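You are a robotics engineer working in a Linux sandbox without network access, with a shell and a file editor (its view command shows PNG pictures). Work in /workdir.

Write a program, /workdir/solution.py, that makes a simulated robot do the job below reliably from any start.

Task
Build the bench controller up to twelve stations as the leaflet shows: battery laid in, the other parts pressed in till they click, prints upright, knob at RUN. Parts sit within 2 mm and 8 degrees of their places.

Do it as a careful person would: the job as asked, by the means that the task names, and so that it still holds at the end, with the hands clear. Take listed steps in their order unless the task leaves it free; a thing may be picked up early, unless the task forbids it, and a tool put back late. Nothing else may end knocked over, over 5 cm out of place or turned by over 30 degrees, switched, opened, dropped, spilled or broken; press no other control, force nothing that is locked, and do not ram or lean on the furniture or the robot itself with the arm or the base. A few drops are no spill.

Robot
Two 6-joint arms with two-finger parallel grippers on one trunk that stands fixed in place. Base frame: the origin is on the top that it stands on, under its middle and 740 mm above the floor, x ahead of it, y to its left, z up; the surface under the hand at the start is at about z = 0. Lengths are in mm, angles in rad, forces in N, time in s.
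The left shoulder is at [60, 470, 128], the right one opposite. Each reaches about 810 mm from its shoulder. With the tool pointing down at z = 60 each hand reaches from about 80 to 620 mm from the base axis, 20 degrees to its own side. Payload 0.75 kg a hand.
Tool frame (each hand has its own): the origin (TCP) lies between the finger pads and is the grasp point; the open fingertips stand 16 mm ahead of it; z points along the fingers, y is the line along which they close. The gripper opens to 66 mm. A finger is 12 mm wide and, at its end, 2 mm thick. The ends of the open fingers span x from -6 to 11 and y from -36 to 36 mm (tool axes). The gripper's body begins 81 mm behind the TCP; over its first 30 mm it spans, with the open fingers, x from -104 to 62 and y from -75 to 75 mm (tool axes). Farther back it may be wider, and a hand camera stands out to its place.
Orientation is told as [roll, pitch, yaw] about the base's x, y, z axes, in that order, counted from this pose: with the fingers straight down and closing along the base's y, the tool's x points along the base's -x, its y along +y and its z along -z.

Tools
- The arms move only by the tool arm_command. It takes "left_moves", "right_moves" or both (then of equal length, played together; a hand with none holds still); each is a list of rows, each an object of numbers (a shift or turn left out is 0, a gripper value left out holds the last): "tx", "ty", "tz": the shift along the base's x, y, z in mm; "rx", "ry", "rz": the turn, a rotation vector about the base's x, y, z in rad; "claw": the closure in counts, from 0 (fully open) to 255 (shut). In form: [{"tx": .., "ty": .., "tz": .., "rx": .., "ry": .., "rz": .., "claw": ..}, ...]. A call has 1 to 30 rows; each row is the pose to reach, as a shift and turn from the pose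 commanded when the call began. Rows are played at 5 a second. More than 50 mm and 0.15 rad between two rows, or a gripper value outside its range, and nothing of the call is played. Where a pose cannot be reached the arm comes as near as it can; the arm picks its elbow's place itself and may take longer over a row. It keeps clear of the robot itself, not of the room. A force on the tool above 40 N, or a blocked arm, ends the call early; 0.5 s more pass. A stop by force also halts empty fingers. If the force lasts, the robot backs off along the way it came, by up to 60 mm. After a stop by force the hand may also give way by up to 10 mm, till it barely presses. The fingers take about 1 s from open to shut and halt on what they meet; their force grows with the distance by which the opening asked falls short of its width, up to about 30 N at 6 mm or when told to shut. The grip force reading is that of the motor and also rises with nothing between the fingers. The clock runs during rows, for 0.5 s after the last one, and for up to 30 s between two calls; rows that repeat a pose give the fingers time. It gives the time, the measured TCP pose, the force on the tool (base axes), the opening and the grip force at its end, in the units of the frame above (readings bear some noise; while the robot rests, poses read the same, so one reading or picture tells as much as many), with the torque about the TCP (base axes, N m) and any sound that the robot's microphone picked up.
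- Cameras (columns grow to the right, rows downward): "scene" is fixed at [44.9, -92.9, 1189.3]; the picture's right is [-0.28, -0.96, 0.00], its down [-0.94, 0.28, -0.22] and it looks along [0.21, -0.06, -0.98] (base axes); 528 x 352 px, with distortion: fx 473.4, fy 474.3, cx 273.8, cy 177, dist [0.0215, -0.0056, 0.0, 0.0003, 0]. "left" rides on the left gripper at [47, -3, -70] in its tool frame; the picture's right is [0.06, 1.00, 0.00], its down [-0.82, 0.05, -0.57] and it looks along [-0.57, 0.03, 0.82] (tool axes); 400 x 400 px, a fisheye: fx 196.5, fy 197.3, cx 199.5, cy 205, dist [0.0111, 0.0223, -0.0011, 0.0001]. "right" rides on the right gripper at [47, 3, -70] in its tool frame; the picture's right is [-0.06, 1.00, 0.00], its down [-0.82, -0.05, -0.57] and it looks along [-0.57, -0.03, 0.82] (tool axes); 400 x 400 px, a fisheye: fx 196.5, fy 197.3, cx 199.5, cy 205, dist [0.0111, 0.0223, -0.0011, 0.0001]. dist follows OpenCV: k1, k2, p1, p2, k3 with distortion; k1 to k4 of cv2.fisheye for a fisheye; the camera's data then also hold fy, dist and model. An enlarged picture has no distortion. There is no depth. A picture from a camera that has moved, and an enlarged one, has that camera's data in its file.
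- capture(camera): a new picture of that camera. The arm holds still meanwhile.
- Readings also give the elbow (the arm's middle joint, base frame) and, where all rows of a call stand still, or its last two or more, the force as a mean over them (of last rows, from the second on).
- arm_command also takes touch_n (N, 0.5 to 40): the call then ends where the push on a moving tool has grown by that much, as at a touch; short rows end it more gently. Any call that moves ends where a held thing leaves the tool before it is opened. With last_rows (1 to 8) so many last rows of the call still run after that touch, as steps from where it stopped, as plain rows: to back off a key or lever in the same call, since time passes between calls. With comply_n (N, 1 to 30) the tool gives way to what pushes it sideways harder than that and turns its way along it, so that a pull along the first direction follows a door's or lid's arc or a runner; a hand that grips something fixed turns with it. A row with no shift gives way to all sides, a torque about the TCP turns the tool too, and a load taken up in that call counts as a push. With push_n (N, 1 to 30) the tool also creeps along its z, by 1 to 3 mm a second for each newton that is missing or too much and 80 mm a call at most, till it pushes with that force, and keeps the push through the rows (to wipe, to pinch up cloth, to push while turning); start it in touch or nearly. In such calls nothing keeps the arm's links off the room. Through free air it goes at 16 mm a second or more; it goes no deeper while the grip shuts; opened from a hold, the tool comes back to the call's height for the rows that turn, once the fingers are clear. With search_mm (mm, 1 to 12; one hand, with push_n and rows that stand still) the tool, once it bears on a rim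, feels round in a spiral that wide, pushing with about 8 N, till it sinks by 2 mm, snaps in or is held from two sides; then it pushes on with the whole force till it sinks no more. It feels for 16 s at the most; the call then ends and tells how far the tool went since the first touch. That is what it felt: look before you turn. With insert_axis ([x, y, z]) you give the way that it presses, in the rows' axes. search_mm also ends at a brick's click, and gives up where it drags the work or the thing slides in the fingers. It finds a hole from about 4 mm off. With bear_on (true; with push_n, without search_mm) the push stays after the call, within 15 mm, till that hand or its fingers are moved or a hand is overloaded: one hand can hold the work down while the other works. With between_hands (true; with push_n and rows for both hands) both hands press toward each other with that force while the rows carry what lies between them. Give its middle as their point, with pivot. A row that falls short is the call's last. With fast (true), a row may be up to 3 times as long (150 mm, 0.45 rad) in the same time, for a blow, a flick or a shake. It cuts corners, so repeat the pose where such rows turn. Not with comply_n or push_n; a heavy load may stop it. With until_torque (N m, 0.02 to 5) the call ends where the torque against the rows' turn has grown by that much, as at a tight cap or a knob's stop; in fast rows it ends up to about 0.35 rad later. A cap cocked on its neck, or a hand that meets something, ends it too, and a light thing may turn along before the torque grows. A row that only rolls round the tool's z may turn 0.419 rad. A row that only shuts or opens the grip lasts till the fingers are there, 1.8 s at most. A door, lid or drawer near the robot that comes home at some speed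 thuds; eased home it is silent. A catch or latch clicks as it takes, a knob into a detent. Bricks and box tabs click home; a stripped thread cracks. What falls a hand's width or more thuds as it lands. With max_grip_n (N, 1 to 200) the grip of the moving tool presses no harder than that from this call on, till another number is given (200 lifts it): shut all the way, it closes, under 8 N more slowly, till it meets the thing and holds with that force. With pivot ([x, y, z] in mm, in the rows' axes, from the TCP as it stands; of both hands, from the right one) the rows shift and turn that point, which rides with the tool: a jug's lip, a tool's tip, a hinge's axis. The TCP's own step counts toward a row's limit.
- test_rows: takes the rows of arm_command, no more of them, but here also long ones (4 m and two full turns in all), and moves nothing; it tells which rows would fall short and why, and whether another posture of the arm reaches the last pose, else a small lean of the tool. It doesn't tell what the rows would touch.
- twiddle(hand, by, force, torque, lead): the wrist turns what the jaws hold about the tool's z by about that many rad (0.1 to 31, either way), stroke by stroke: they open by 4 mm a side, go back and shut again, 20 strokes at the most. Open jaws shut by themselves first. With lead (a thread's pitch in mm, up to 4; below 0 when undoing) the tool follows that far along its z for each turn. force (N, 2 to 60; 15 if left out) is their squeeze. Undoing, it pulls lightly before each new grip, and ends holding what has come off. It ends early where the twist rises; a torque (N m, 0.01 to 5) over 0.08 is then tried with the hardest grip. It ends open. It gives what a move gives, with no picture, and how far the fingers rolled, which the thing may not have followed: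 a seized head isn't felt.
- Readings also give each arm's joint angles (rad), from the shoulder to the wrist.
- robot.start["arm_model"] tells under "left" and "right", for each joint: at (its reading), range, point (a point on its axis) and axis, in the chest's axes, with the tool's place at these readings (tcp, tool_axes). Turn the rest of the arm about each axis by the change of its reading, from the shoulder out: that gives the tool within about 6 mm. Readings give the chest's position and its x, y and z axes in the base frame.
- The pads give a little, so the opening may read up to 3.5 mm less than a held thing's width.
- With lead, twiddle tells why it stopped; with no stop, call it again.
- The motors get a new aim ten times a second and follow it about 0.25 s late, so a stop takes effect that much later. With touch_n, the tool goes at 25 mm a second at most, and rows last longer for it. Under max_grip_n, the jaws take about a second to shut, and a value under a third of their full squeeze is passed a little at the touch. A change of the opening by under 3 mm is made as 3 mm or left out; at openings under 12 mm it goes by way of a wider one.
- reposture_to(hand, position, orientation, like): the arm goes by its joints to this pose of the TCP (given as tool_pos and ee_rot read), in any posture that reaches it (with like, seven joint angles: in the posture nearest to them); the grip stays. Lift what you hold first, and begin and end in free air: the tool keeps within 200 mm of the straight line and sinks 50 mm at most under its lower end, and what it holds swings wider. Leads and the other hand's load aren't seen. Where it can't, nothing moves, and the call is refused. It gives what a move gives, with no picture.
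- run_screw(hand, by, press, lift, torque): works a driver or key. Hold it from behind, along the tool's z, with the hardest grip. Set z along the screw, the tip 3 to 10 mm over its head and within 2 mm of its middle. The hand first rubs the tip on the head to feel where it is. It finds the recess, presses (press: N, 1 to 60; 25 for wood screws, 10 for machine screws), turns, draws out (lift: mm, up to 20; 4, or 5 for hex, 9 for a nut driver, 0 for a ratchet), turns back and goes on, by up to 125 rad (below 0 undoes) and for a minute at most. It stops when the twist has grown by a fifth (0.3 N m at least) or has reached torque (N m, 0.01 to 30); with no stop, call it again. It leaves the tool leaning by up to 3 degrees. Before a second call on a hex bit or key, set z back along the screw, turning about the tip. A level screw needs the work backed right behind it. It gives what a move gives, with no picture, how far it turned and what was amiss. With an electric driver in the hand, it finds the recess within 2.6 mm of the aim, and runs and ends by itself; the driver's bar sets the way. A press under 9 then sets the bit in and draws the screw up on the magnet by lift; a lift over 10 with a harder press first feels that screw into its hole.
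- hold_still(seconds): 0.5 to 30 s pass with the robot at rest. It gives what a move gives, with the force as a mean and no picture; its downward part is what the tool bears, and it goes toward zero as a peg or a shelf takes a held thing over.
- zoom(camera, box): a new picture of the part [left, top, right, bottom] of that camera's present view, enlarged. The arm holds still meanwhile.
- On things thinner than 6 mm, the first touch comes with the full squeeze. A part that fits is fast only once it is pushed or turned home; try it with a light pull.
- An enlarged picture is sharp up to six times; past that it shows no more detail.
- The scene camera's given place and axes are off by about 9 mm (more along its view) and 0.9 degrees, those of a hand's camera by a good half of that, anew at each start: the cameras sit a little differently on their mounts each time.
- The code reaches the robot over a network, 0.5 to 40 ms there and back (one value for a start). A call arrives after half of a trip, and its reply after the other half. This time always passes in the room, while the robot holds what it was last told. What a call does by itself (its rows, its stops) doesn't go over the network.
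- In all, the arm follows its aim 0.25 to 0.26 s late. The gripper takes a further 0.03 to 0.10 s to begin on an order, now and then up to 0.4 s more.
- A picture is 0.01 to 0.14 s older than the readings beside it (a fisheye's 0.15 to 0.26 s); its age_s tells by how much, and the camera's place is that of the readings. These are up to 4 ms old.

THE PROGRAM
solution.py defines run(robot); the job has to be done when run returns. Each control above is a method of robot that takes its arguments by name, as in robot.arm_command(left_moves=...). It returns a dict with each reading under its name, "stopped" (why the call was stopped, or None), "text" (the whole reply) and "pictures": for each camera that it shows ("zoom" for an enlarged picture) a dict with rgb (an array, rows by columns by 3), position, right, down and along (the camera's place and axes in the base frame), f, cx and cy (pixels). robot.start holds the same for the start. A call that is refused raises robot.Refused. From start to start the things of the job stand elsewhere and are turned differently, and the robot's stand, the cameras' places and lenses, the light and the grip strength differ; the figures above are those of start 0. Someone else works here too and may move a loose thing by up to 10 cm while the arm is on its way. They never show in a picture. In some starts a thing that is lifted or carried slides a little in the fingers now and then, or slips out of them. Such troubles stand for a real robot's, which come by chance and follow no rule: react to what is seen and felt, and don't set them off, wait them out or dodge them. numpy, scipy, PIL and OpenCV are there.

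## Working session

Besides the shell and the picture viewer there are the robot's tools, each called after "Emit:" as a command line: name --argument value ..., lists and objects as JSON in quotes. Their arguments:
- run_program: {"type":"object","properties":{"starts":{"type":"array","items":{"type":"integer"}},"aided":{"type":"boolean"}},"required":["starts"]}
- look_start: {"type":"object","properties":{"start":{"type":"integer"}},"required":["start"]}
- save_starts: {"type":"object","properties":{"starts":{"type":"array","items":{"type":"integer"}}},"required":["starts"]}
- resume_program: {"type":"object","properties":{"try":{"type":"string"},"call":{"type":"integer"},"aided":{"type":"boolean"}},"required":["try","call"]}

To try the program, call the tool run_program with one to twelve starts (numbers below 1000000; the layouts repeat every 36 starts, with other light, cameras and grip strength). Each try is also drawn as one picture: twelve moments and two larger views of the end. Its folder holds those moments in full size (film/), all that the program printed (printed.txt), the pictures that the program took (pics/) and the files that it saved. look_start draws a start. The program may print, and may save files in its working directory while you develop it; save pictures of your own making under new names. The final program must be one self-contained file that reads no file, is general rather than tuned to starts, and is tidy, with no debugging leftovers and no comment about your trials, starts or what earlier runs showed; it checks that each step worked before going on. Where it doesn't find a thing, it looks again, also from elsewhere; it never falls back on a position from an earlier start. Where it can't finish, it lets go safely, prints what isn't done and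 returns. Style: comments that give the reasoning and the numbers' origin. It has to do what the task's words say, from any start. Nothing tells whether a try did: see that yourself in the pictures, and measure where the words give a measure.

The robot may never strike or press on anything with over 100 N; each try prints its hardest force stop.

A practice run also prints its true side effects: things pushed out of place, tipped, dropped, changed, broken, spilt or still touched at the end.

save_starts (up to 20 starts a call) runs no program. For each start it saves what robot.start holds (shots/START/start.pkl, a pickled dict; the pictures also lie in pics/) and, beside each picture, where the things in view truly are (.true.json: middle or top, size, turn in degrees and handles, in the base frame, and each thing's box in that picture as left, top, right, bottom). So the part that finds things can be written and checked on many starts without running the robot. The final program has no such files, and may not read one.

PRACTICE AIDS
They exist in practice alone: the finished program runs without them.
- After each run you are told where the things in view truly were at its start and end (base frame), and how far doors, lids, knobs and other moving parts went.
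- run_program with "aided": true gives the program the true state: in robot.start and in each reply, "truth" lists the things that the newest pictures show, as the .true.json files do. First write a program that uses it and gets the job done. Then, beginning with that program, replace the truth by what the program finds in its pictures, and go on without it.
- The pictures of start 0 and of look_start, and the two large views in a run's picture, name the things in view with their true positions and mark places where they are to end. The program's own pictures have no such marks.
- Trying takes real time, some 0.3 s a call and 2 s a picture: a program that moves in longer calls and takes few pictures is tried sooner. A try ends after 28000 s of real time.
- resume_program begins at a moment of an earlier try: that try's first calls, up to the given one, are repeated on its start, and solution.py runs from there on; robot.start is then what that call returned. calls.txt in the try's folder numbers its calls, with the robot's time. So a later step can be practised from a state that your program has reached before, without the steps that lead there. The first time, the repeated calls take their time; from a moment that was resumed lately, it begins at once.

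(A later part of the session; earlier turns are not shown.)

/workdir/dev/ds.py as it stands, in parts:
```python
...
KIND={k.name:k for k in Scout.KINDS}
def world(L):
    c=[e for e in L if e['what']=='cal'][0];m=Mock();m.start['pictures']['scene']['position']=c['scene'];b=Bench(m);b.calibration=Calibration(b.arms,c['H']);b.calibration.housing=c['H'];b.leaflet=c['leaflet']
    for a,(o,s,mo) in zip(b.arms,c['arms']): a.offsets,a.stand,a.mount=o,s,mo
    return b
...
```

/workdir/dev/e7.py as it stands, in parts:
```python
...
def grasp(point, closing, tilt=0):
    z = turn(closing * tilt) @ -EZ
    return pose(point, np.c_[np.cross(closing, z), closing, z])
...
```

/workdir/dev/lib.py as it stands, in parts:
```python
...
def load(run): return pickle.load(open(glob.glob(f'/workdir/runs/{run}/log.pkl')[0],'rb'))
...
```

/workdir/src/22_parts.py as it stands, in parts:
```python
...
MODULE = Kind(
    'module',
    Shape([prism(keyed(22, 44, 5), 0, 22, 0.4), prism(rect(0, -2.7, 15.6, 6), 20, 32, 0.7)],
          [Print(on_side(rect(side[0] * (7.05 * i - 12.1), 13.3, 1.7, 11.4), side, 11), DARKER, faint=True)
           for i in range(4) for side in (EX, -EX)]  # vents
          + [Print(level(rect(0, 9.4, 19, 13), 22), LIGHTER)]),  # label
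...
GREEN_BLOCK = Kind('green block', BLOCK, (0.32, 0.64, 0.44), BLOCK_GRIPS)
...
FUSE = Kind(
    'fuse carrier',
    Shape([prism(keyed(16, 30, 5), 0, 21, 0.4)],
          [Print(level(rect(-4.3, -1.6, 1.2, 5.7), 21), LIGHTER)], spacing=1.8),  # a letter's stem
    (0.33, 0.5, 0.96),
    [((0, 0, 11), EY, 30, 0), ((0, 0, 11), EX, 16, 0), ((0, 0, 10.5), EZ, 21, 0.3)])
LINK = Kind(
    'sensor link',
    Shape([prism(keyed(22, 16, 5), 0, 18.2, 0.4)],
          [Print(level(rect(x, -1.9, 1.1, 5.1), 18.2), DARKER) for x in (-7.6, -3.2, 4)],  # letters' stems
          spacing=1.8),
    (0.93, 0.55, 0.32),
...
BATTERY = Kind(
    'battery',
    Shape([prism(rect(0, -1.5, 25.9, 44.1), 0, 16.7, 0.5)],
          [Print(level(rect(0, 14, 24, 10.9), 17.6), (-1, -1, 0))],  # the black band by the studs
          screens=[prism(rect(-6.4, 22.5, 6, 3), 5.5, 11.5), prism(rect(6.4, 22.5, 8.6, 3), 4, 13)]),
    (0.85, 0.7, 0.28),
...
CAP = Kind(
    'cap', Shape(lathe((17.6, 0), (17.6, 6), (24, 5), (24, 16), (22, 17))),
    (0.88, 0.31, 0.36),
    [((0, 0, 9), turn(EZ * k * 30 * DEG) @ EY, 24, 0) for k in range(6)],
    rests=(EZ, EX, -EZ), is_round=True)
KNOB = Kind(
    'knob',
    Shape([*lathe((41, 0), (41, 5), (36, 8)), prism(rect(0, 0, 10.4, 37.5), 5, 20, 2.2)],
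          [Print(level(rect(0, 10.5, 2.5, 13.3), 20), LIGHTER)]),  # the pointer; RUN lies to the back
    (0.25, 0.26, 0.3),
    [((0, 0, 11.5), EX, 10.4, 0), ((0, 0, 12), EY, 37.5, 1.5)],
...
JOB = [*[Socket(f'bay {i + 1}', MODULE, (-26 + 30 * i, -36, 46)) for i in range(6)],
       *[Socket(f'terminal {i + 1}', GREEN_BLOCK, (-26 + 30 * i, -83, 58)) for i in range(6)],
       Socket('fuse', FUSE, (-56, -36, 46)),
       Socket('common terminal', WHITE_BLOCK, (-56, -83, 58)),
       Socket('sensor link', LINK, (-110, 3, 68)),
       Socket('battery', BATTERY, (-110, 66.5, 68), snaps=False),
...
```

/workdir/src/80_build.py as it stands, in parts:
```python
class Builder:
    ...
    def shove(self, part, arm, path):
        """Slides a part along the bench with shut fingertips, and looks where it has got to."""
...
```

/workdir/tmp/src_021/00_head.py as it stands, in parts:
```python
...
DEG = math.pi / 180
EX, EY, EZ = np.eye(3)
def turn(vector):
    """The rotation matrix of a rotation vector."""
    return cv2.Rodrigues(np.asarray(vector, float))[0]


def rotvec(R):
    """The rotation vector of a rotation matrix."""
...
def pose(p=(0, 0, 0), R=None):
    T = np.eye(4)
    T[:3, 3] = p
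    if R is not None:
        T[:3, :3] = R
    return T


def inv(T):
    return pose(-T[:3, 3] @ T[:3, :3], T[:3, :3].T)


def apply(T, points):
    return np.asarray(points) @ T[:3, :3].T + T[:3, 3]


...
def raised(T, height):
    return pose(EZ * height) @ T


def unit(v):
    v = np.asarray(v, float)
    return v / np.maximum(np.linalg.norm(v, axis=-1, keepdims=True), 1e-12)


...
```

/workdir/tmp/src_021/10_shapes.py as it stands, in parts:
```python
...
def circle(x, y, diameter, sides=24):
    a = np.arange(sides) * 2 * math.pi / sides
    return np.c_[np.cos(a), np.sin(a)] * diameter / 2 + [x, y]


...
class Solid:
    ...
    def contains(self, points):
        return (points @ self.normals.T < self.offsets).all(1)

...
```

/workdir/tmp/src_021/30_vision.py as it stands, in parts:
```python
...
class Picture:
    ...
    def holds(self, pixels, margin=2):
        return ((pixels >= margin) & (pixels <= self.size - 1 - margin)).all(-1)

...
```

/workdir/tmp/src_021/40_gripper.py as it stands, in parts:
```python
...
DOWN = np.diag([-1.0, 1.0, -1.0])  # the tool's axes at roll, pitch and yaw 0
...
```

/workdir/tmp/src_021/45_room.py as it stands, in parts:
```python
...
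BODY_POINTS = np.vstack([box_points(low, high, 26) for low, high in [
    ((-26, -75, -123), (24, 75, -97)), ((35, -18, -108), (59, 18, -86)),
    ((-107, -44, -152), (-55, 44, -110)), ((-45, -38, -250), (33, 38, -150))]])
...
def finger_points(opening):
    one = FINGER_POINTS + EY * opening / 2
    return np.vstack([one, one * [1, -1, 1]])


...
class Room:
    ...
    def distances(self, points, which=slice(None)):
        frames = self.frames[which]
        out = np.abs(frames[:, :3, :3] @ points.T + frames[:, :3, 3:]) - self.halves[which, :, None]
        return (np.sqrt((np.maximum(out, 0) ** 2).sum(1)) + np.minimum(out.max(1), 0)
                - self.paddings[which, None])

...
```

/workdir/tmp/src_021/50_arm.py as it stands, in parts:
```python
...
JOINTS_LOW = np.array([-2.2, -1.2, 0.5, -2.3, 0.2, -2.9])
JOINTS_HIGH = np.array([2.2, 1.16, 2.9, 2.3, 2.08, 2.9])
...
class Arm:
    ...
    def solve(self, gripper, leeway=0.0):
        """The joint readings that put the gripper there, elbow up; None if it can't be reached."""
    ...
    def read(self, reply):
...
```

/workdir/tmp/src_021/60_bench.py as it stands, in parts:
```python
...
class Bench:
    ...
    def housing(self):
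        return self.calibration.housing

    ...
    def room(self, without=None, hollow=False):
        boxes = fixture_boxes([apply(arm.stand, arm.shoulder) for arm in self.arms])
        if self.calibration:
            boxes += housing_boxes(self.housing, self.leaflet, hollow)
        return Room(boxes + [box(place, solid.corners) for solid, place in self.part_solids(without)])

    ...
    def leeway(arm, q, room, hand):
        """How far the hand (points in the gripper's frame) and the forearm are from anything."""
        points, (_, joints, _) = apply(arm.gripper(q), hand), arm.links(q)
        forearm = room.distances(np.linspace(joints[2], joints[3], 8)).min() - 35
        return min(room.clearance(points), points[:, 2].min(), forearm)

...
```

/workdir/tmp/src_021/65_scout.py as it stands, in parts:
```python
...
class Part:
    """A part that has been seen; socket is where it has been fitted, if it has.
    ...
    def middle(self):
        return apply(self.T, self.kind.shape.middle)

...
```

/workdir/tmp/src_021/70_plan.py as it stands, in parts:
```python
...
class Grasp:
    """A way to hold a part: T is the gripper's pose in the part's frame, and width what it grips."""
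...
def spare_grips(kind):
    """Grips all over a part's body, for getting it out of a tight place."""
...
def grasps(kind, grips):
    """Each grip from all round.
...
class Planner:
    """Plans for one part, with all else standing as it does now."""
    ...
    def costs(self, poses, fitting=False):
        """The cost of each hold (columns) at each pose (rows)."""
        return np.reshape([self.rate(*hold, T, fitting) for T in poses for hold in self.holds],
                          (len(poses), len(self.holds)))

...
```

View /workdir/tmp/m.png

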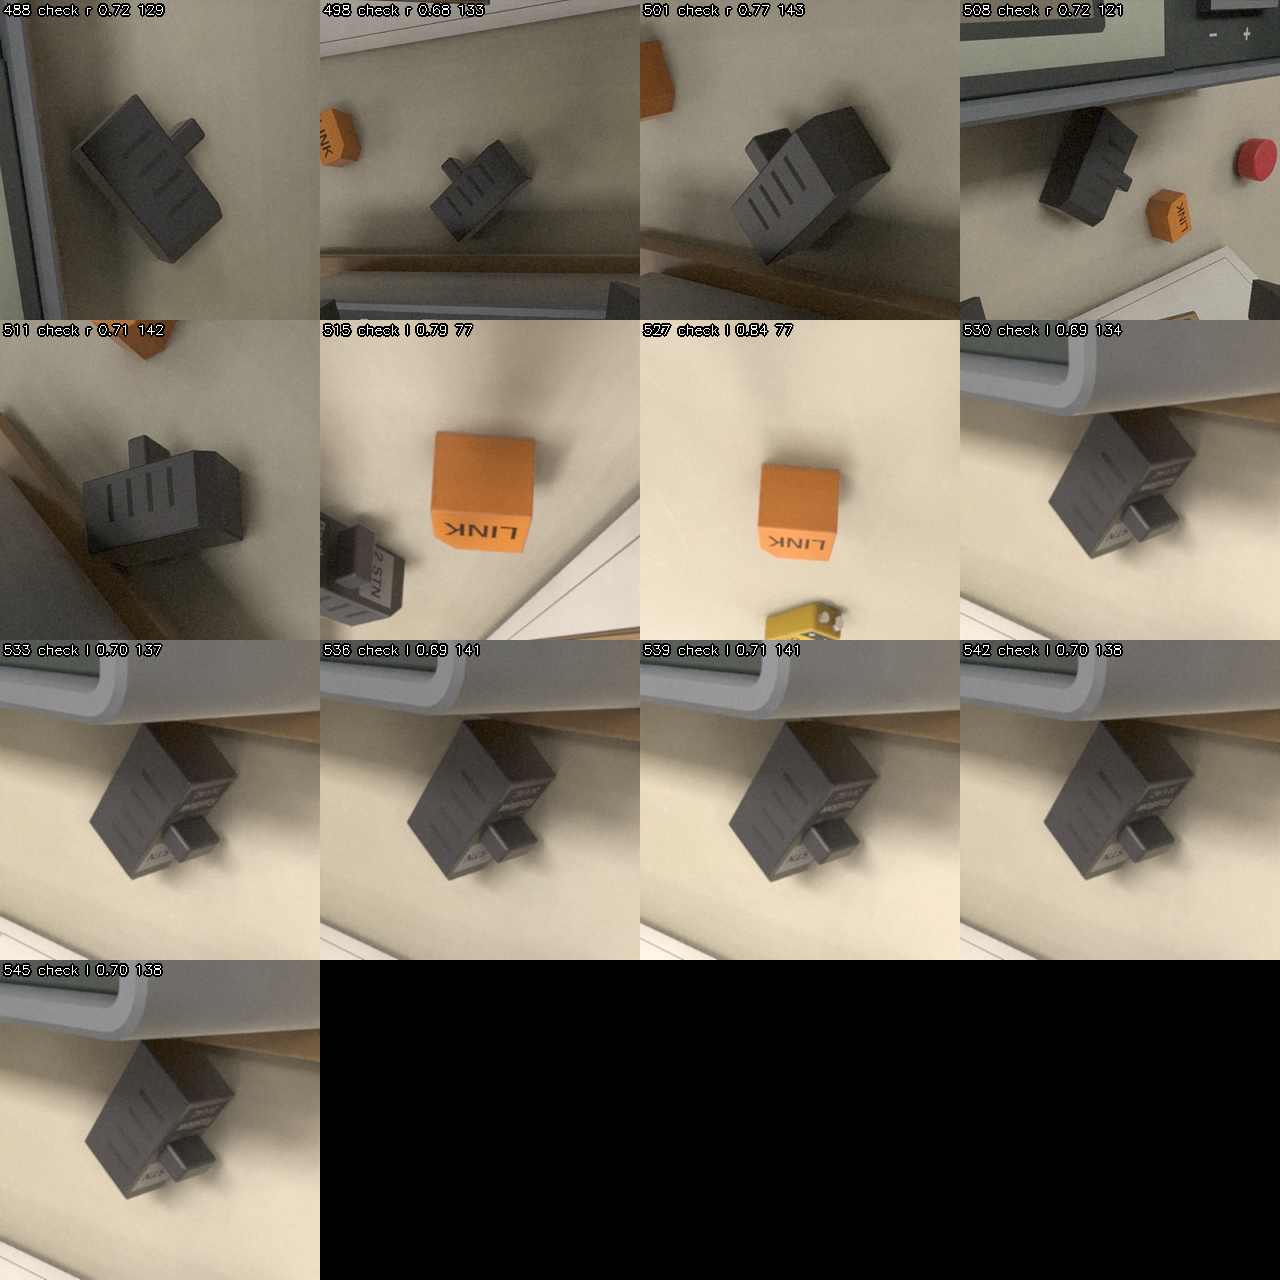

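```bash
cd /workdir && export OMP_NUM_THREADS=1 && cat > dev/t20.py <<'EOF'
exec(open('/workdir/dev/ds.py').read())
L=load('021_start46');b=world(L)
def state(b,e):
    b.parts=[]
    for (n,T,lead),s in zip(e['parts'],e['sockets']):
        p=Part(KIND[n],T);p.lead=lead;p.socket=next((k for k in JOB if k.name==s),None);b.parts.append(p)
P=[e for e in L if e['what']=='parts']
for e in P:
    if e['n'] in range(480,531):
        state(b,e)
        p=[p for p in b.parts if p.kind is MODULE and not p.socket][0]
        pl=Planner(b,p);t=pl.costs([p.T])
        p.astray=True
        pl2=Planner(b,p);t2=pl2.costs([p.T])[0]
        print(e['n'],p.middle,np.isfinite(t).sum(),np.isfinite(t2).sum())
        for i in np.argsort(t2)[:5]:
            if np.isfinite(t2[i]): a,g=pl2.holds[i];G=p.T@g.T;print('   ',a.side,g.width,round(t2[i],1),G[:3,3],G[:3,2],G[:3,1])
EOF
python dev/t20.py
```

```text
485 [514.65   9.    10.9 ] 0 0
498 [514.81  21.67  11.01] 0 0
508 [506.8   47.01  10.99] 0 0
527 [506.43  46.58  11.63] 0 0
530 [506.74  45.87  11.06] 0 0
```

```bash
cd /workdir && export OMP_NUM_THREADS=1 && ls shots shots/0 shots/0/pics; cat > dev/t21.py <<'EOF'
import json,glob,numpy as np,cv2
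im=np.full((800,1500,3),255,np.uint8)
def px(x,y): return (int(750-y),int(750-x))
for k in range(18):
    seen=[]
    for f in glob.glob(f'/workdir/shots/{k}/pics/*.true.json'):
        t=json.load(open(f))
        t=t if isinstance(t,list) else t.get('things',t)
        for o in t:
            c=o.get('centre') or o.get('top')
            if any(np.linalg.norm(np.array(c)-s)<3 for s in seen): continue
            seen.append(np.array(c))
            if k==0: print(o['name'],c)
            cv2.circle(im,px(*c[:2]),3,(0,0,255) if c[2]>25 else (0,0,0),-1)
for s in(470,-470):
    for r in(20,590,650): cv2.circle(im,px(60,s),r,(255,0,0),1)
for x in range(0,701,100): cv2.line(im,px(x,700),px(x,-700),(200,200,200),1)
cv2.imwrite('/workdir/tmp/m.png',im)
EOF
python dev/t21.py; cat src/20_housing.py
```

```text
shots:
0
1
10
11
12
13
14
15
16
17
2
3
4
5
6
7
8
9

shots/0:
pics
start.pkl

shots/0/pics:
000_left.json
000_left.png
000_left.true.json
000_right.json
000_right.png
000_right.true.json
000_scene.json
000_scene.png
000_scene.true.json
backup battery [522.0, -191.0, 9.0]
two-station module [182.0, 2.0, 11.0]
two-station module [306.0, 117.0, 11.0]
two-station module [570.0, 199.0, 11.0]
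two-station module [371.0, 93.0, 11.0]
two-station module [429.0, 219.0, 11.0]
two-station module [519.0, 34.0, 11.0]
green terminal block [230.0, -494.0, 10.0]
green terminal block [184.0, -268.0, 10.0]
green terminal block [513.0, -273.0, 10.0]
green terminal block [586.0, -382.0, 10.0]
green terminal block [218.0, -355.0, 10.0]
green terminal block [187.0, -502.0, 10.0]
white terminal block [359.0, -596.0, 10.0]
blue fuse carrier [584.0, 285.0, 8.0]
orange sensor link [244.0, 51.0, 9.0]
# ---------------------------------------------------------------------------------------------
# The housing, measured by triangulation with the hand cameras. Its frame: the origin on the
# bench under its middle, x to the right as its prints read, y to the back, z up.
# ---------------------------------------------------------------------------------------------

LIGHTER, DARKER = np.ones(3), -np.ones(3)
HOUSING_SIZE = (294, 226)
RIM_Z, PANEL_Z = 85.0, 78.2
LEAFLET_SLOPE = 60 * DEG
SOCKET_DEPTH, SOCKET_MARGIN = 6.0, 7.2  # a socket is 3 mm of wall and 0.6 mm of play wider a side


def socket_prints(name, x, y, floor, size, contrast, pins):
    """A socket's rim, and its gold contacts, which show only while it is empty."""
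    rim = rect(x, y, size[0] + SOCKET_MARGIN, size[1] + SOCKET_MARGIN)
    return [Print(level(rim, floor + SOCKET_DEPTH), contrast)] + [
        Print(level(rect(x + side * pin, y, 2.4, 8.2), floor + 0.2), (1, 0.8, 0.1), tag=name)
        for pin in pins for side in (-1, 1)]


def housing_shape():
    prints = [Print(level(outline, PANEL_Z), contrast) for outline, contrast in
              [(rect(34, 57.5, 208, 93), LIGHTER), (rect(-18, 80.9, 64, 34), DARKER),
               (rect(-18, 80.9, 57, 28.2), LIGHTER), (rect(-18, 45.9, 96, 22.1), DARKER)]
              + [(circle(-54.5 + 24.3 * i, 46, 16.1, 16), LIGHTER) for i in range(4)]
              + [(circle(x, y, 2.6, 4), DARKER) for x, y in circle(88, 58, 46.3, 8)]]
    prints.append(Print(level(rect(49, -36, 179.2, 51.2), 52), LIGHTER))  # the six bays as one
    for i in range(6):
        x = -26 + 30 * i
        prints += socket_prints(f'bay {i + 1}', x, -36, 46, (22, 44), LIGHTER, (2.06, 6.17))[1:]
        prints += socket_prints(f'terminal {i + 1}', x, -83, 58, (20, 16), (-0.5, 1, 0), (3.68,))
    prints += socket_prints('fuse', -56, -36, 46, (16, 30), (-0.5, 0, 1), (3,))
    prints += socket_prints('common terminal', -56, -83, 58, (20, 16), LIGHTER, (3.68,))
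    prints += socket_prints('sensor link', -110, 3, 68, (22, 16), (1, 0.3, 0), (4,))
    prints += socket_prints('battery', -110, 66.5, 68, (26, 48), LIGHTER, ())
    for i, y in enumerate((-44, -86)):
        prints += [Print(level(circle(-110, y, 27.2), 73), LIGHTER),
                   Print(level(circle(-110, y, 19.3), 71.8), DARKER, tag=f'cap {i + 1}')]
    walls = [rect(0, -110.5, 294, 5), rect(0, 111.5, 294, 3), rect(-145.5, 0, 3, 226),
             rect(145, 0, 4, 226), rect(34, 5, 224, 3), rect(-76.2, -52, 3, 116)]
    screens = [prism(w, 0, RIM_Z - 0.5) for w in walls] + [
        prism(rect(34, 58, 216, 100), 0, 78), prism(rect(-110, 0, 68, 220), 0, 68),
        prism(rect(34, -83, 210, 23), 0, 58)]
    return Shape([prism(rect(0, 0, *HOUSING_SIZE), 12, RIM_Z + 0.4, rounding=1.2)], prints, 6, screens)


HOUSING = housing_shape()
HOUSING_OUTLINE = Shape(HOUSING.solids, HOUSING.prints[:4], 6)  # nothing that repeats
```

View /workdir/tmp/m.png

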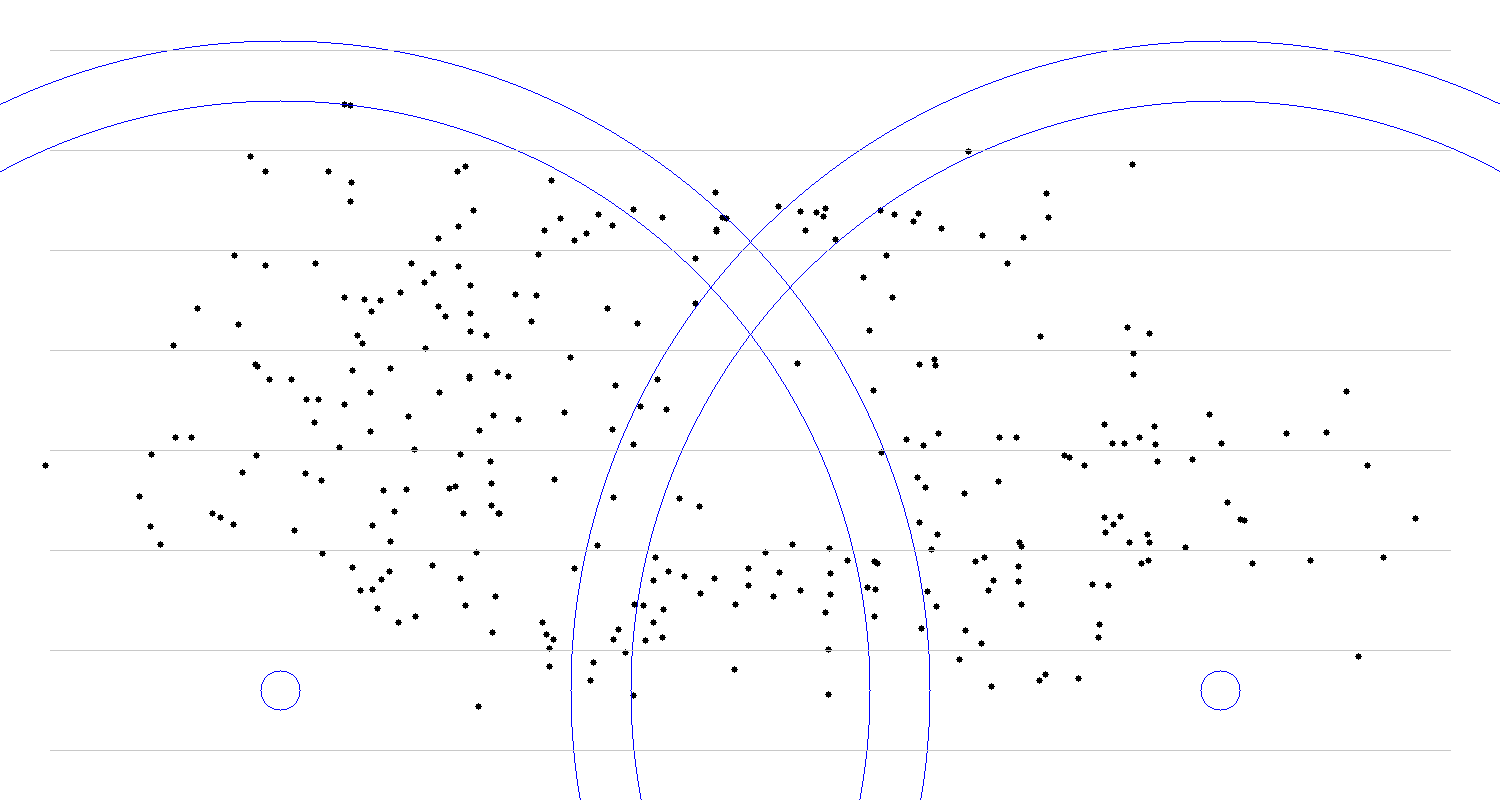

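```bash
cd /workdir && export OMP_NUM_THREADS=1 && ls runs | grep -E "^0(1[6-9]|2)" | tr '\n' ' '; cat > dev/t22.py <<'EOF'
exec(open('/workdir/dev/ds.py').read())
def trace(*a): pass
runs=[r.split('/')[-1] for r in sorted(glob.glob('/workdir/runs/01[6-9]_*')+glob.glob('/workdir/runs/02*'))]
W={}
for r in runs:
    k=int(r.split('start')[1])%36
    try: L=load(r);b=world(L)
    except Exception as e: continue
    P=[e for e in L if e['what']=='parts']
    W[k]=([e for e in L if e['what']=='cal'],P[0] if P else None)
pickle.dump(W,open('/workdir/tmp/worlds.pkl','wb'))
for k in sorted(W):
    b=world(W[k][0]);out=[]
    for n,T,lead in W[k][1]['parts']:
        m=apply(inv(b.housing),apply(T,KIND[n].shape.middle))
        if abs(m[0])<190 and m[1]>110: out.append('%s(%d,%d,up %.1f)'%(n[:5],m[0],m[1],T[2,2]))
    print(k,b.housing[:2,3].round(),round(rotvec(b.housing)[2]/DEG),'leaflet',b.leaflet[:2,3].round(),*out)
EOF
python dev/t22.py
```

```text
016_start0 016_start1 016_start10 016_start12 016_start13 016_start14 016_start15 016_start2 016_start4 016_start5 016_start6 016_start8 017_start10 017_start11 017_start13 017_start16 017_start17 017_start3 017_start7 017_start9 018_start38 018_start41 018_start48 019_start16 019_start17 019_start36 019_start37 019_start40 019_start7 020_start37 020_start39 020_start42 020_start44 021_start38 021_start41 021_start43 021_start45 021_start46 021_start47 021_start48 021_start49 0 [ 356. -150.] -90 leaflet [-32. 223.] modul(-184,164,up 0.0) batte(43,167,up 1.0) green(124,157,up 1.0)
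1 [356.  53.] -90 leaflet [-28. 220.] green(104,165,up 1.0) senso(-91,167,up 1.0)
2 [310.  98.] -90 leaflet [-44. 226.] white(44,142,up 1.0) cap(-88,162,up 1.0)
3 [301. 100.] -90 leaflet [-52. 217.] cap(-24,175,up 1.0)
4 [ 354. -152.] -90 leaflet [-44. 229.] green(82,159,up 1.0) batte(-185,165,up 1.0) modul(-84,182,up -0.0)
5 [358.  50.] -90 leaflet [ 44. 229.] green(180,185,up 1.0) green(125,187,up 1.0)
6 [352.  53.] -90 leaflet [-28. 226.]
7 [355. 153.] -90 leaflet [  0. 244.] modul(-141,169,up -0.0)
8 [354. -50.] -90 leaflet [-28. 244.] batte(-77,176,up 1.0) modul(119,181,up -0.0)
9 [350.  46.] -90 leaflet [  0. 229.] modul(-88,170,up 0.0)
10 [361. -45.] -89 leaflet [ 12. 214.] senso(-138,177,up 1.0) modul(-52,154,up 0.0)
11 [ 356. -150.] -90 leaflet [-12. 247.] green(84,147,up 1.0) batte(14,172,up 1.0)
12 [355.  48.] -90 leaflet [  0. 247.] green(186,139,up 1.0) batte(-138,176,up 1.0) modul(78,189,up -0.0)
13 [356.  49.] -90 leaflet [ 44. 229.] green(135,156,up 1.0)
14 [355. 103.] -90 leaflet [-44. 247.] modul(-176,186,up -0.0) green(66,203,up 1.0)
15 [350. -48.] -90 leaflet [ 84. 229.] batte(-74,175,up 1.0) modul(-166,185,up -0.0)
16 [ 360. -144.] -89 leaflet [ 16. 244.] cap(-73,196,up 1.0) green(148,177,up 1.0)
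17 [353.  51.] -90 leaflet [ 28. 241.] modul(-102,180,up -0.0) green(123,180,up 1.0)
```

```bash
cd /workdir && export OMP_NUM_THREADS=1 && cat > dev/t23.py <<'EOF'
exec(open('/workdir/dev/ds.py').read())
def trace(*a): pass
W=pickle.load(open('/workdir/tmp/worlds.pkl','rb'));rng=np.random.default_rng(int(sys.argv[1]))
import collections
C=collections.defaultdict(collections.Counter)
def skewed(holds,angles): return [(a,Grasp(g.T@pose(R=turn(EX*s*DEG)),g.width,g.cost+2)) for a,g in holds for s in angles]
for it in range(int(sys.argv[2])):
    k=rng.choice([1,5,6,8,9,10,12,13,15,17,0,7,14]);b=world(W[k][0])
    kind=[MODULE,MODULE,MODULE,GREEN_BLOCK,BATTERY,CAP,FUSE,KNOB,LINK][it%9]
    rest=kind.rests[rng.integers(1,3)] if kind in(MODULE,FUSE) else kind.rests[0]
    m=apply(inv(b.housing),[500,rng.uniform(-90,90),0]);m[1]=rng.uniform(150,195);m[2]=0
    p=Part(kind,pose(apply(b.housing,m)*[1,1,0],turn(EZ*rng.uniform(0,6.28)))@rest);b.parts=[p]
    pl=Planner(b,p);c=C[kind.name];c['n']+=1
    if np.isfinite(pl.costs([p.T])).any(): continue
    c['hard']+=1
    h=pl.holds;res={}
    sp=list(itertools.product(b.arms,grasps(kind,spare_grips(kind))))
    for name,hs in (('spare',sp),('sk12',skewed(h,(-12,12))),('sk20',skewed(h,(-20,-10,10,20))),('spsk',skewed(h+sp,(-12,12)))):
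        pl.holds=hs;res[name]=bool(np.isfinite(pl.costs([p.T])).any());c[name]+=res[name]
    print(k,kind.name,m[:2].round(),p.middle[:2].round(),[n for n in res if res[n]],flush=True)
for n in C: print(n,dict(C[n]))
EOF
(python dev/t23.py 1 90 > tmp/a1.txt & python dev/t23.py 2 90 > tmp/a2.txt; wait); tail -n 40 tmp/a1.txt; tail -n 7 tmp/a2.txt
```

```text
7 battery [205. 187.] [543. -52.] ['spare', 'sk12', 'sk20', 'spsk']
0 fuse carrier [-91. 168.] [524. -58.] ['spare', 'sk20', 'spsk']
15 knob [ -4. 169.] [519. -43.] ['sk12', 'sk20', 'spsk']
9 sensor link [ 67. 183.] [532. -22.] ['sk12', 'spsk']
10 module [-51. 159.] [519.   8.] ['spare']
9 module [ 89. 153.] [503. -44.] ['sk12', 'sk20', 'spsk']
8 green block [-97. 181.] [536.  47.] ['sk12', 'sk20', 'spsk']
5 battery [ 64. 180.] [538. -14.] ['spare', 'sk20']
9 cap [ 30. 188.] [538.  15.] ['sk20']
13 fuse carrier [ 58. 167.] [522.  -9.] ['sk20']
6 sensor link [ 40. 194.] [546.  14.] ['spare']
6 module [  7. 177.] [529.  47.] ['sk12', 'sk20', 'spsk']
14 green block [ 55. 174.] [529.  48.] ['sk12', 'sk20', 'spsk']
6 module [ 75. 167.] [520. -21.] ['spare', 'spsk']
15 module [-46. 194.] [544.  -1.] ['spare', 'sk20', 'spsk']
8 fuse carrier [-73. 166.] [521.  23.] []
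10 knob [-34. 167.] [527.  -9.] []
5 module [ -3. 177.] [536.  52.] ['sk12', 'sk20', 'spsk']
6 module [ 35. 163.] [515.  18.] ['sk20', 'spsk']
12 green block [ 42. 178.] [532.   5.] ['spare']
0 battery [-93. 180.] [536. -56.] ['spare', 'sk20', 'spsk']
6 fuse carrier [ 14. 162.] [515.  39.] ['sk12', 'spsk']
15 sensor link [-38. 193.] [543.  -9.] ['spare']
12 module [ 17. 188.] [543.  31.] ['sk12', 'sk20', 'spsk']
0 module [-80. 166.] [522. -69.] ['sk20', 'spsk']
9 fuse carrier [ 96. 169.] [518. -51.] ['spare', 'sk12', 'sk20', 'spsk']
0 module [-120.  156.] [512. -29.] ['sk20']
7 module [131. 155.] [511.  22.] ['sk20']
10 cap [-74. 181.] [541.  31.] ['sk12', 'sk20', 'spsk']
1 module [ 54. 169.] [526.   0.] ['sk12', 'sk20', 'spsk']
13 module [ 56. 188.] [543.  -8.] ['spare']
14 module [ 92. 178.] [533.  11.] ['spsk']
10 green block [-25. 193.] [553. -18.] ['spare', 'spsk']
module {'n': 30, 'hard': 19, 'spare': 7, 'sk12': 9, 'sk20': 14, 'spsk': 15}
green block {'n': 10, 'hard': 6, 'spare': 3, 'sk12': 3, 'sk20': 4, 'spsk': 5}
battery {'n': 10, 'hard': 4, 'spare': 3, 'sk12': 2, 'sk20': 4, 'spsk': 3}
cap {'n': 10, 'hard': 2, 'spare': 0, 'sk12': 1, 'sk20': 2, 'spsk': 1}
fuse carrier {'n': 10, 'hard': 5, 'spare': 2, 'sk12': 2, 'sk20': 3, 'spsk': 3}
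knob {'n': 10, 'hard': 2, 'spare': 0, 'sk12': 1, 'sk20': 1, 'spsk': 1}
sensor link {'n': 10, 'hard': 3, 'spare': 2, 'sk12': 1, 'sk20': 0, 'spsk': 1}
module {'n': 30, 'hard': 24, 'spare': 3, 'sk12': 13, 'sk20': 17, 'spsk': 23}
green block {'n': 10, 'hard': 5, 'spare': 1, 'sk12': 3, 'sk20': 3, 'spsk': 3}
battery {'n': 10, 'hard': 5, 'spare': 1, 'sk12': 5, 'sk20': 5, 'spsk': 5}
cap {'n': 10, 'hard': 5, 'spare': 2, 'sk12': 2, 'sk20': 5, 'spsk': 3}
fuse carrier {'n': 10, 'hard': 7, 'spare': 2, 'sk12': 0, 'sk20': 4, 'spsk': 1}
knob {'n': 10, 'hard': 4, 'spare': 0, 'sk12': 1, 'sk20': 4, 'spsk': 1}
sensor link {'n': 10, 'hard': 6, 'spare': 3, 'sk12': 3, 'sk20': 4, 'spsk': 4}
```

```bash
cd /workdir && export OMP_NUM_THREADS=1 && cat src/10_shapes.py | head -60; cat > dev/t23.py <<'EOF'
exec(open('/workdir/dev/ds.py').read())
def trace(*a): pass
W=pickle.load(open('/workdir/tmp/worlds.pkl','rb'));rng=np.random.default_rng(int(sys.argv[1]))
import collections
C=collections.defaultdict(collections.Counter)
def askew(kind,grasp):
    most=min(8/grasp.width,0.36)
    for x,y,z in itertools.product((-1,-.5,0,.5,1),(0,.11),(-1,0,1)):
        T=grasp.T@pose(R=turn((0,y,0))@turn((x*most,0,z*most)))
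        fingers=apply(T,finger_points(grasp.width+7))
        if not any(s.contains(fingers).any() for s in kind.shape.solids): yield Grasp(T,grasp.width,grasp.cost+2*(x*x+z*z))
for it in range(int(sys.argv[2])):
    k=rng.choice([1,5,6,8,9,10,12,13,15,17,0,7,14]);b=world(W[k][0])
    kind=[MODULE,MODULE,MODULE,GREEN_BLOCK,BATTERY,CAP,FUSE,KNOB,LINK][it%9]
    rest=kind.rests[rng.integers(1,3)] if kind in(MODULE,FUSE) else kind.rests[0]
    m=apply(inv(b.housing),[500,rng.uniform(-90,90),0]);m[1]=rng.uniform(150,195);m[2]=0
    p=Part(kind,pose(apply(b.housing,m)*[1,1,0],turn(EZ*rng.uniform(0,6.28)))@rest);b.parts=[p]
    pl=Planner(b,p);c=C[kind.name];c['n']+=1
    if np.isfinite(pl.costs([p.T])).any(): continue
    c['hard']+=1;t0=time.time()
    pl.holds=[(a,s) for a,g in pl.holds if (p.T@g.T)[2,2]<-.5 for s in askew(kind,g)]
    t=pl.costs([p.T])[0];ok=np.isfinite(t).sum();c['askew']+=int(ok>0);t1=time.time()-t0
    sh=None
    if not ok: sh=bool(pl.shove());c['shove']+=sh
    a,g=pl.holds[t.argmin()];G=p.T@g.T
    print(k,kind.name,m[:2].round(),p.middle[:2].round(),ok,'%.1f'%t.min(),g.width,'%.1f'%g.cost,'yz %.2f tilt %d'%(G[2,1],math.acos(-G[2,2])/DEG),sh,'%.1fs'%t1,flush=True)
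for n in C: print(n,dict(C[n]))
EOF
(python dev/t23.py 1 90 > tmp/a1.txt & python dev/t23.py 2 90 > tmp/a2.txt; wait); tail -n 48 tmp/a1.txt; grep inf tmp/a2.txt; tail -n 7 tmp/a2.txt
```

```text
# ---------------------------------------------------------------------------------------------
# Shapes: convex solids with flat prints on them, and the edges that a camera sees of them.
# ---------------------------------------------------------------------------------------------

def rect(x, y, width, depth):
    return np.array([[-1, -1], [1, -1], [1, 1], [-1, 1]]) * [width / 2, depth / 2] + [x, y]


def circle(x, y, diameter, sides=24):
    a = np.arange(sides) * 2 * math.pi / sides
    return np.c_[np.cos(a), np.sin(a)] * diameter / 2 + [x, y]


def keyed(width, depth, cut):
    """A rectangle with its back right corner cut off, as the plug-in parts are keyed."""
    x, y = width / 2, depth / 2
    return np.array([[-x, -y], [x, -y], [x, y - cut], [x - cut, y], [-x, y]])


def level(outline, z):
    return np.c_[outline, np.full(len(outline), float(z))]


def face_normal(corners):
    return unit(np.cross(corners, np.roll(corners, -1, 0)).sum(0))


class Solid:
    """A convex body between two anticlockwise rings of corners; rounding is its edges' radius."""

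    def __init__(self, low, high, rounding=0.0):
        n = len(low)
        self.rounding = rounding
        self.corners = np.vstack([low, high])
        self.faces = [np.array([low[i], low[(i + 1) % n], high[(i + 1) % n], high[i]])
                      for i in range(n)] + [low[::-1], high]
        self.normals = np.array([face_normal(f) for f in self.faces])
        self.offsets = (self.corners @ self.normals.T).max(0)
        self.edges = []
        for i in range(n):
            j, side = (i + 1) % n, self.normals[i]
            self.edges += [(low[i], low[j], side, self.normals[n]),
                           (high[i], high[j], side, self.normals[n + 1]),
                           (low[i], high[i], side, self.normals[(i - 1) % n])]

    def contains(self, points):
        return (points @ self.normals.T < self.offsets).all(1)

    def hides(self, points, eye, grow=-0.15):
        """Which points it hides from the eye, when grown by that much on all sides."""
        outside = points @ self.normals.T - (self.offsets + grow)
        rate = (eye - points) @ self.normals.T
        cross = -outside / np.where(np.abs(rate) < 1e-9, 1e-9, rate)
        enter = np.where(rate < 0, cross, 0).max(1, initial=0)
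        leave = np.where(rate >= 0, cross, 1).min(1, initial=1)
        return enter < leave


def prism(outline, z0, z1, rounding=0.0):
    return Solid(level(outline, z0), level(outline, z1), rounding)
8 module [-36. 187.] [542. -14.] 8 5.0 32 1.3 yz 0.11 tilt 26 None 0.2s
9 battery [111. 168.] [517. -66.] 42 2.6 26 0.5 yz -0.15 tilt 8 None 0.4s
13 module [128. 179.] [534. -79.] 49 3.3 44 2.1 yz -0.16 tilt 27 None 0.3s
10 module [ -0. 188.] [549. -43.] 2 9.1 22 3.7 yz -0.05 tilt 20 None 0.3s
13 green block [ 47. 184.] [539.   2.] 8 5.3 16 0.5 yz 0.16 tilt 27 None 0.2s
17 module [ -5. 193.] [546.  55.] 9 3.2 32 1.3 yz -0.12 tilt 20 None 0.2s
7 module [122. 191.] [547.  31.] 13 4.7 44 0.6 yz -0.08 tilt 26 None 0.3s
12 green block [ 19. 161.] [516.  29.] 17 3.2 16 0.5 yz -0.15 tilt 33 None 0.2s
7 battery [205. 187.] [543. -52.] 275 1.3 26 0.5 yz 0.12 tilt 39 None 0.4s
0 fuse carrier [-91. 168.] [524. -58.] 11 2.5 30 0.5 yz -0.13 tilt 9 None 0.2s
15 knob [ -4. 169.] [519. -43.] 15 3.1 10.4 0.5 yz -0.15 tilt 33 None 0.2s
9 sensor link [ 67. 183.] [532. -22.] 5 5.8 16 0.0 yz 0.00 tilt 19 None 0.2s
10 module [-51. 159.] [519.   8.] 1 8.7 22 3.2 yz -0.15 tilt 25 None 0.3s
9 module [ 89. 153.] [503. -44.] 6 4.0 32 1.3 yz -0.12 tilt 9 None 0.4s
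8 green block [-97. 181.] [536.  47.] 31 3.8 16 2.0 yz 0.28 tilt 42 None 0.2s
5 battery [ 64. 180.] [538. -14.] 9 3.8 26 0.5 yz 0.13 tilt 33 None 0.3s
9 cap [ 30. 188.] [538.  15.] 16 3.2 24 0.5 yz -0.14 tilt 33 None 0.6s
13 fuse carrier [ 58. 167.] [522.  -9.] 1 8.7 21 2.3 yz -0.32 tilt 32 None 0.2s
6 sensor link [ 40. 194.] [546.  14.] 2 4.6 16 2.0 yz -0.19 tilt 32 None 0.2s
6 module [  7. 177.] [529.  47.] 18 3.9 22 1.7 yz 0.15 tilt 33 None 0.3s
14 green block [ 55. 174.] [529.  48.] 6 4.8 20 2.3 yz 0.08 tilt 12 None 0.2s
6 module [ 75. 167.] [520. -21.] 3 6.5 22 3.2 yz -0.12 tilt 19 None 0.4s
15 module [-46. 194.] [544.  -1.] 2 6.6 44 2.6 yz 0.17 tilt 32 None 0.3s
8 fuse carrier [-73. 166.] [521.  23.] 1 4.8 30 0.5 yz 0.10 tilt 39 None 0.2s
10 knob [-34. 167.] [527.  -9.] 0 inf 10.4 0.5 yz 0.18 tilt 10 True 0.2s
5 module [ -3. 177.] [536.  52.] 7 5.2 44 2.1 yz -0.17 tilt 21 None 0.3s
6 module [ 35. 163.] [515.  18.] 2 6.3 22 3.2 yz 0.35 tilt 20 None 0.3s
12 green block [ 42. 178.] [532.   5.] 7 4.4 20 0.8 yz 0.15 tilt 33 None 0.2s
0 battery [-93. 180.] [536. -56.] 17 3.3 26 0.5 yz -0.13 tilt 33 None 0.3s
6 fuse carrier [ 14. 162.] [515.  39.] 1 6.5 21 2.3 yz 0.08 tilt 12 None 0.2s
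15 sensor link [-38. 193.] [543.  -9.] 3 4.3 22 2.3 yz 0.19 tilt 32 None 0.2s
12 module [ 17. 188.] [543.  31.] 22 3.8 22 1.7 yz 0.15 tilt 33 None 0.3s
0 module [-80. 166.] [522. -69.] 27 4.1 32 1.3 yz -0.11 tilt 32 None 0.3s
9 fuse carrier [ 96. 169.] [518. -51.] 7 4.8 30 2.5 yz -0.10 tilt 9 None 0.2s
0 module [-120.  156.] [512. -29.] 8 8.3 22 4.0 yz 0.32 tilt 32 None 0.3s
7 module [131. 155.] [511.  22.] 14 6.5 22 4.0 yz -0.34 tilt 24 None 0.3s
10 cap [-74. 181.] [541.  31.] 4 3.7 24 0.5 yz -0.15 tilt 27 None 0.7s
1 module [ 54. 169.] [526.   0.] 4 9.0 22 4.0 yz -0.32 tilt 32 None 0.3s
13 module [ 56. 188.] [543.  -8.] 5 6.0 22 3.2 yz -0.15 tilt 25 None 0.3s
14 module [ 92. 178.] [533.  11.] 5 6.0 44 2.1 yz -0.14 tilt 51 None 0.3s
10 green block [-25. 193.] [553. -18.] 2 2.9 16 0.5 yz 0.15 tilt 33 None 0.2s
module {'n': 30, 'hard': 19, 'askew': 19}
green block {'n': 10, 'hard': 6, 'askew': 6}
battery {'n': 10, 'hard': 4, 'askew': 4}
cap {'n': 10, 'hard': 2, 'askew': 2}
fuse carrier {'n': 10, 'hard': 5, 'askew': 5}
knob {'n': 10, 'hard': 2, 'askew': 1, 'shove': 1}
sensor link {'n': 10, 'hard': 3, 'askew': 3}
6 fuse carrier [ 86. 192.] [544. -32.] 0 inf 30 4.0 yz -0.04 tilt 51 True 0.2s
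1 fuse carrier [ 64. 164.] [521. -10.] 0 inf 30 4.0 yz -0.04 tilt 51 True 0.2s
9 module [ 34. 182.] [532.  10.] 0 inf 6 0.0 yz 0.00 tilt 25 True 0.3s
1 module [ 50. 162.] [518.   4.] 0 inf 6 4.0 yz 0.48 tilt 57 True 0.3s
10 green block [-41. 193.] [553.  -2.] 0 inf 16 2.0 yz 0.35 tilt 20 True 0.2s
module {'n': 30, 'hard': 24, 'askew': 22, 'shove': 2}
green block {'n': 10, 'hard': 5, 'askew': 4, 'shove': 1}
battery {'n': 10, 'hard': 5, 'askew': 5}
cap {'n': 10, 'hard': 5, 'askew': 5}
fuse carrier {'n': 10, 'hard': 7, 'askew': 5, 'shove': 2}
knob {'n': 10, 'hard': 4, 'askew': 4}
sensor link {'n': 10, 'hard': 6, 'askew': 6}
```

```bash
cd /workdir && export OMP_NUM_THREADS=1 && cat > dev/t24.py <<'EOF'
exec(open('/workdir/dev/ds.py').read())
W=pickle.load(open('/workdir/tmp/worlds.pkl','rb'));b=world(W[10][0]);room=b.room()
print(pickle.load(open('/workdir/shots/0/start.pkl','rb'))['arm_model']['left'])
for pt in ([535,10,12],):
  for arm in b.arms[:1]:
    out=unit((np.array(pt)-arm.shoulder)*[1,1,0])
    for side in(-30,-15,0,15):
      print('side',side)
      for lean in range(5,56,6):
        s=''
        for roll in range(-180,180,6):
            R=turn(out*side*DEG)@turn(np.cross(out,EZ)*lean*DEG)@turn(EZ*roll*DEG)@DOWN;G=pose(pt,R)
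            q=arm.solve(G,leeway=1)
            if q is None: s+='.';continue
            bad=np.where((q<JOINTS_LOW)|(q>JOINTS_HIGH))[0]
            if len(bad): s+=str(bad[0]);continue
            if arm.solve(raised(G,8)) is None: s+='^';continue
            d=room.distances(apply(G,BODY_POINTS)).min(1)
            if d.min()<4: s+='L' if d.argmin()==len(d)-1 else 'H';continue
            if b.leeway(arm,q,room,BODY_POINTS)<4: s+='f';continue
            d=room.distances(apply(G,finger_points(30))).min(1)
            if d.min()<0: s+='l' if d.argmin()==len(d)-1 else 'h';continue
            s+='#'
        print('%3d'%lean,s)
EOF
python dev/t24.py
```

```text
{'at': [-0.00262, -0.33336, 0.0, 1.58808, 0.00122, 1.90031, -0.00349], 'range': [[-3.05433, 3.05433], [-1.81514, 1.22173], [0.0, 0.0], [0.03491, 3.10669], [-3.05433, 3.05433], [-1.8326, 2.19911], [-3.05433, 3.05433]], 'point': [[60.0, 470.0, -48.0], [60.0, 470.0, 0.0], [60.0, 470.0, 0.0], [18.1, 469.9, 303.0], [208.2, 470.4, 365.2], [303.2, 470.6, 396.3], [301.8, 470.5, 291.5]], 'axis': [[0.0, 0.0, -1.0], [-0.0026, 1.0, 0.0], [0.0, 0.0, 0.0], [-0.0026, 1.0, 0.0], [-0.9504, -0.0024, -0.3109], [-0.0022, 1.0, -0.0011], [0.0134, 0.0012, 0.9999]], 'slides': [False, False, False, False, False, False, False], 'tcp': [300.6, 470.4, 196.5], 'tool_axes': [[-0.9999, 0.0005, 0.0126], [0.0005, 1.0, -0.0012], [-0.0126, -0.0012, -0.9999]]}
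side -30
  5 ............................................................
 11 ............................................................
 17 ....................................................1111....
 23 HHHH#HHHHHHHHHHLLLLLLLLLLLLLLLLLLLLLLLLLLLLHHHLHHHLLH55555HH
 29 HHHHHHHHHHHHHHHHHHHHLHHLLLLLLLLLLLLLLLLLLHHHHHHHHHHHHH55555H
 35 HHHHHHHHHHHHHHHHHHHHHHHHHHLLLLLLLLLLLLHHHHHHHHHHHHHHHHH^5555
 41 55HHHHHHHHHHHHHHHHHHHHHHHHHHHHHHHHHHLHHHHHHHHHHHHHHHHHHHH555
 47 5555HHHHHHHHHHHHHHHHHHHHHHHHHHHHHHHHHHHHHHHHHHHHHHHHHHHHHHH^
 53 HHH55555HHHHHHHHHHHHHHHHHHHHHHHHHHHHHHHHHHHHHHHHHHHHHHHHHHHH
side -15
  5 ............................................................
 11 ............................................................
 17 22222211111.........................111111222222222222222222
 23 HH#HHHHHHHHHHHHHHHHHHHHHHHHHHHHHHHHHHHHHHHHHHHHHHHHH55555HHH
 29 HHHHHHHHHHHHHHHHHHHHHHHHHHHHHHHHHHHHHHHHHHHHHHHHHHHHH5555HHH
 35 HHHHHHHHHHHHHHHHHHHHHHHHHHHHHHHHHHHHHHHHHHHHHHHHHHHHHH5555HH
 41 HHHHHHHHHHHHHHHHHHHHHHHHHHHHHHHHHHHHHHHHHHHHHHHHHHHHHHH55555
 47 55HHHHHHHHHHHHHHHHHHHHHHHHHHHHHHHHHHHHHHHHHHHHHHHHHHHHHHH^55
 53 44444444444444444444444HHHHHHHHHHHHHHHHHHHHHHHH4444444444444
side 0
  5 ............................................................
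 11 ............................................................
 17 22222222221111..................1111222222222222222222222222
 23 HHHHHHHHHHHHHHHHHHHHHHHHHHHHHHHHHHHHHHHHHHHHHHHHHHH5555HHHHH
 29 HHHHHHHHHHHHHHHHHHHHHHHHHHHHHHHHHHHHHHHHHHHHHHHHHHH5555HHHHH
 35 HHHHHHHHHHHHHHHHHHHHHHHHHHHHHHHHHHHHHHHHHHHHHHHHHHH5555HHHHH
 41 HHHHHHHHHHHHHHHHHHHHHHHHHHHHHHHHHHHHHHHHHHHHHHHHHHH5555HHHHH
 47 4444444HHHHHHHHHHHHHHHHHHHHHHHHHHHHHHHHH44444444444444444444
 53 444444444444444444444444444444444444444444444444444444444444
side 15
  5 ............................................................
 11 ............................................................
 17 222111111............................11111222222222222222222
 23 HHHHHHHHHHHHHHHHHHHHHHHHHHHHHHHHHHHHHHHHHHHHHHHHH55555HHHHHH
 29 HHHHHHHHHHHHHHHHHHHHHHHHHHHHHHHHHHHHHHHHHHHHHHHHH5555HHHHHHH
 35 HHHHHHHHHHHHHHHHHHHHHHHHHHHHHHHHHHHHHHHHHHHHHHHH55555HHHHHHH
 41 HHHHHHHHHHHHHHHHHHHHHHHHHHHHHHHHHHHHHHHHHHHHHHH5555HHHHHHHHH
 47 HHHHHHHHHHHHHHHHHHHHHHHHHHHHHHHHHHHHHHHHHHHH55555HHHHHHHHHHH
 53 HHHHHHHHHHHHHHHHHHHHHHH4444444444444444444444444444444444444
```

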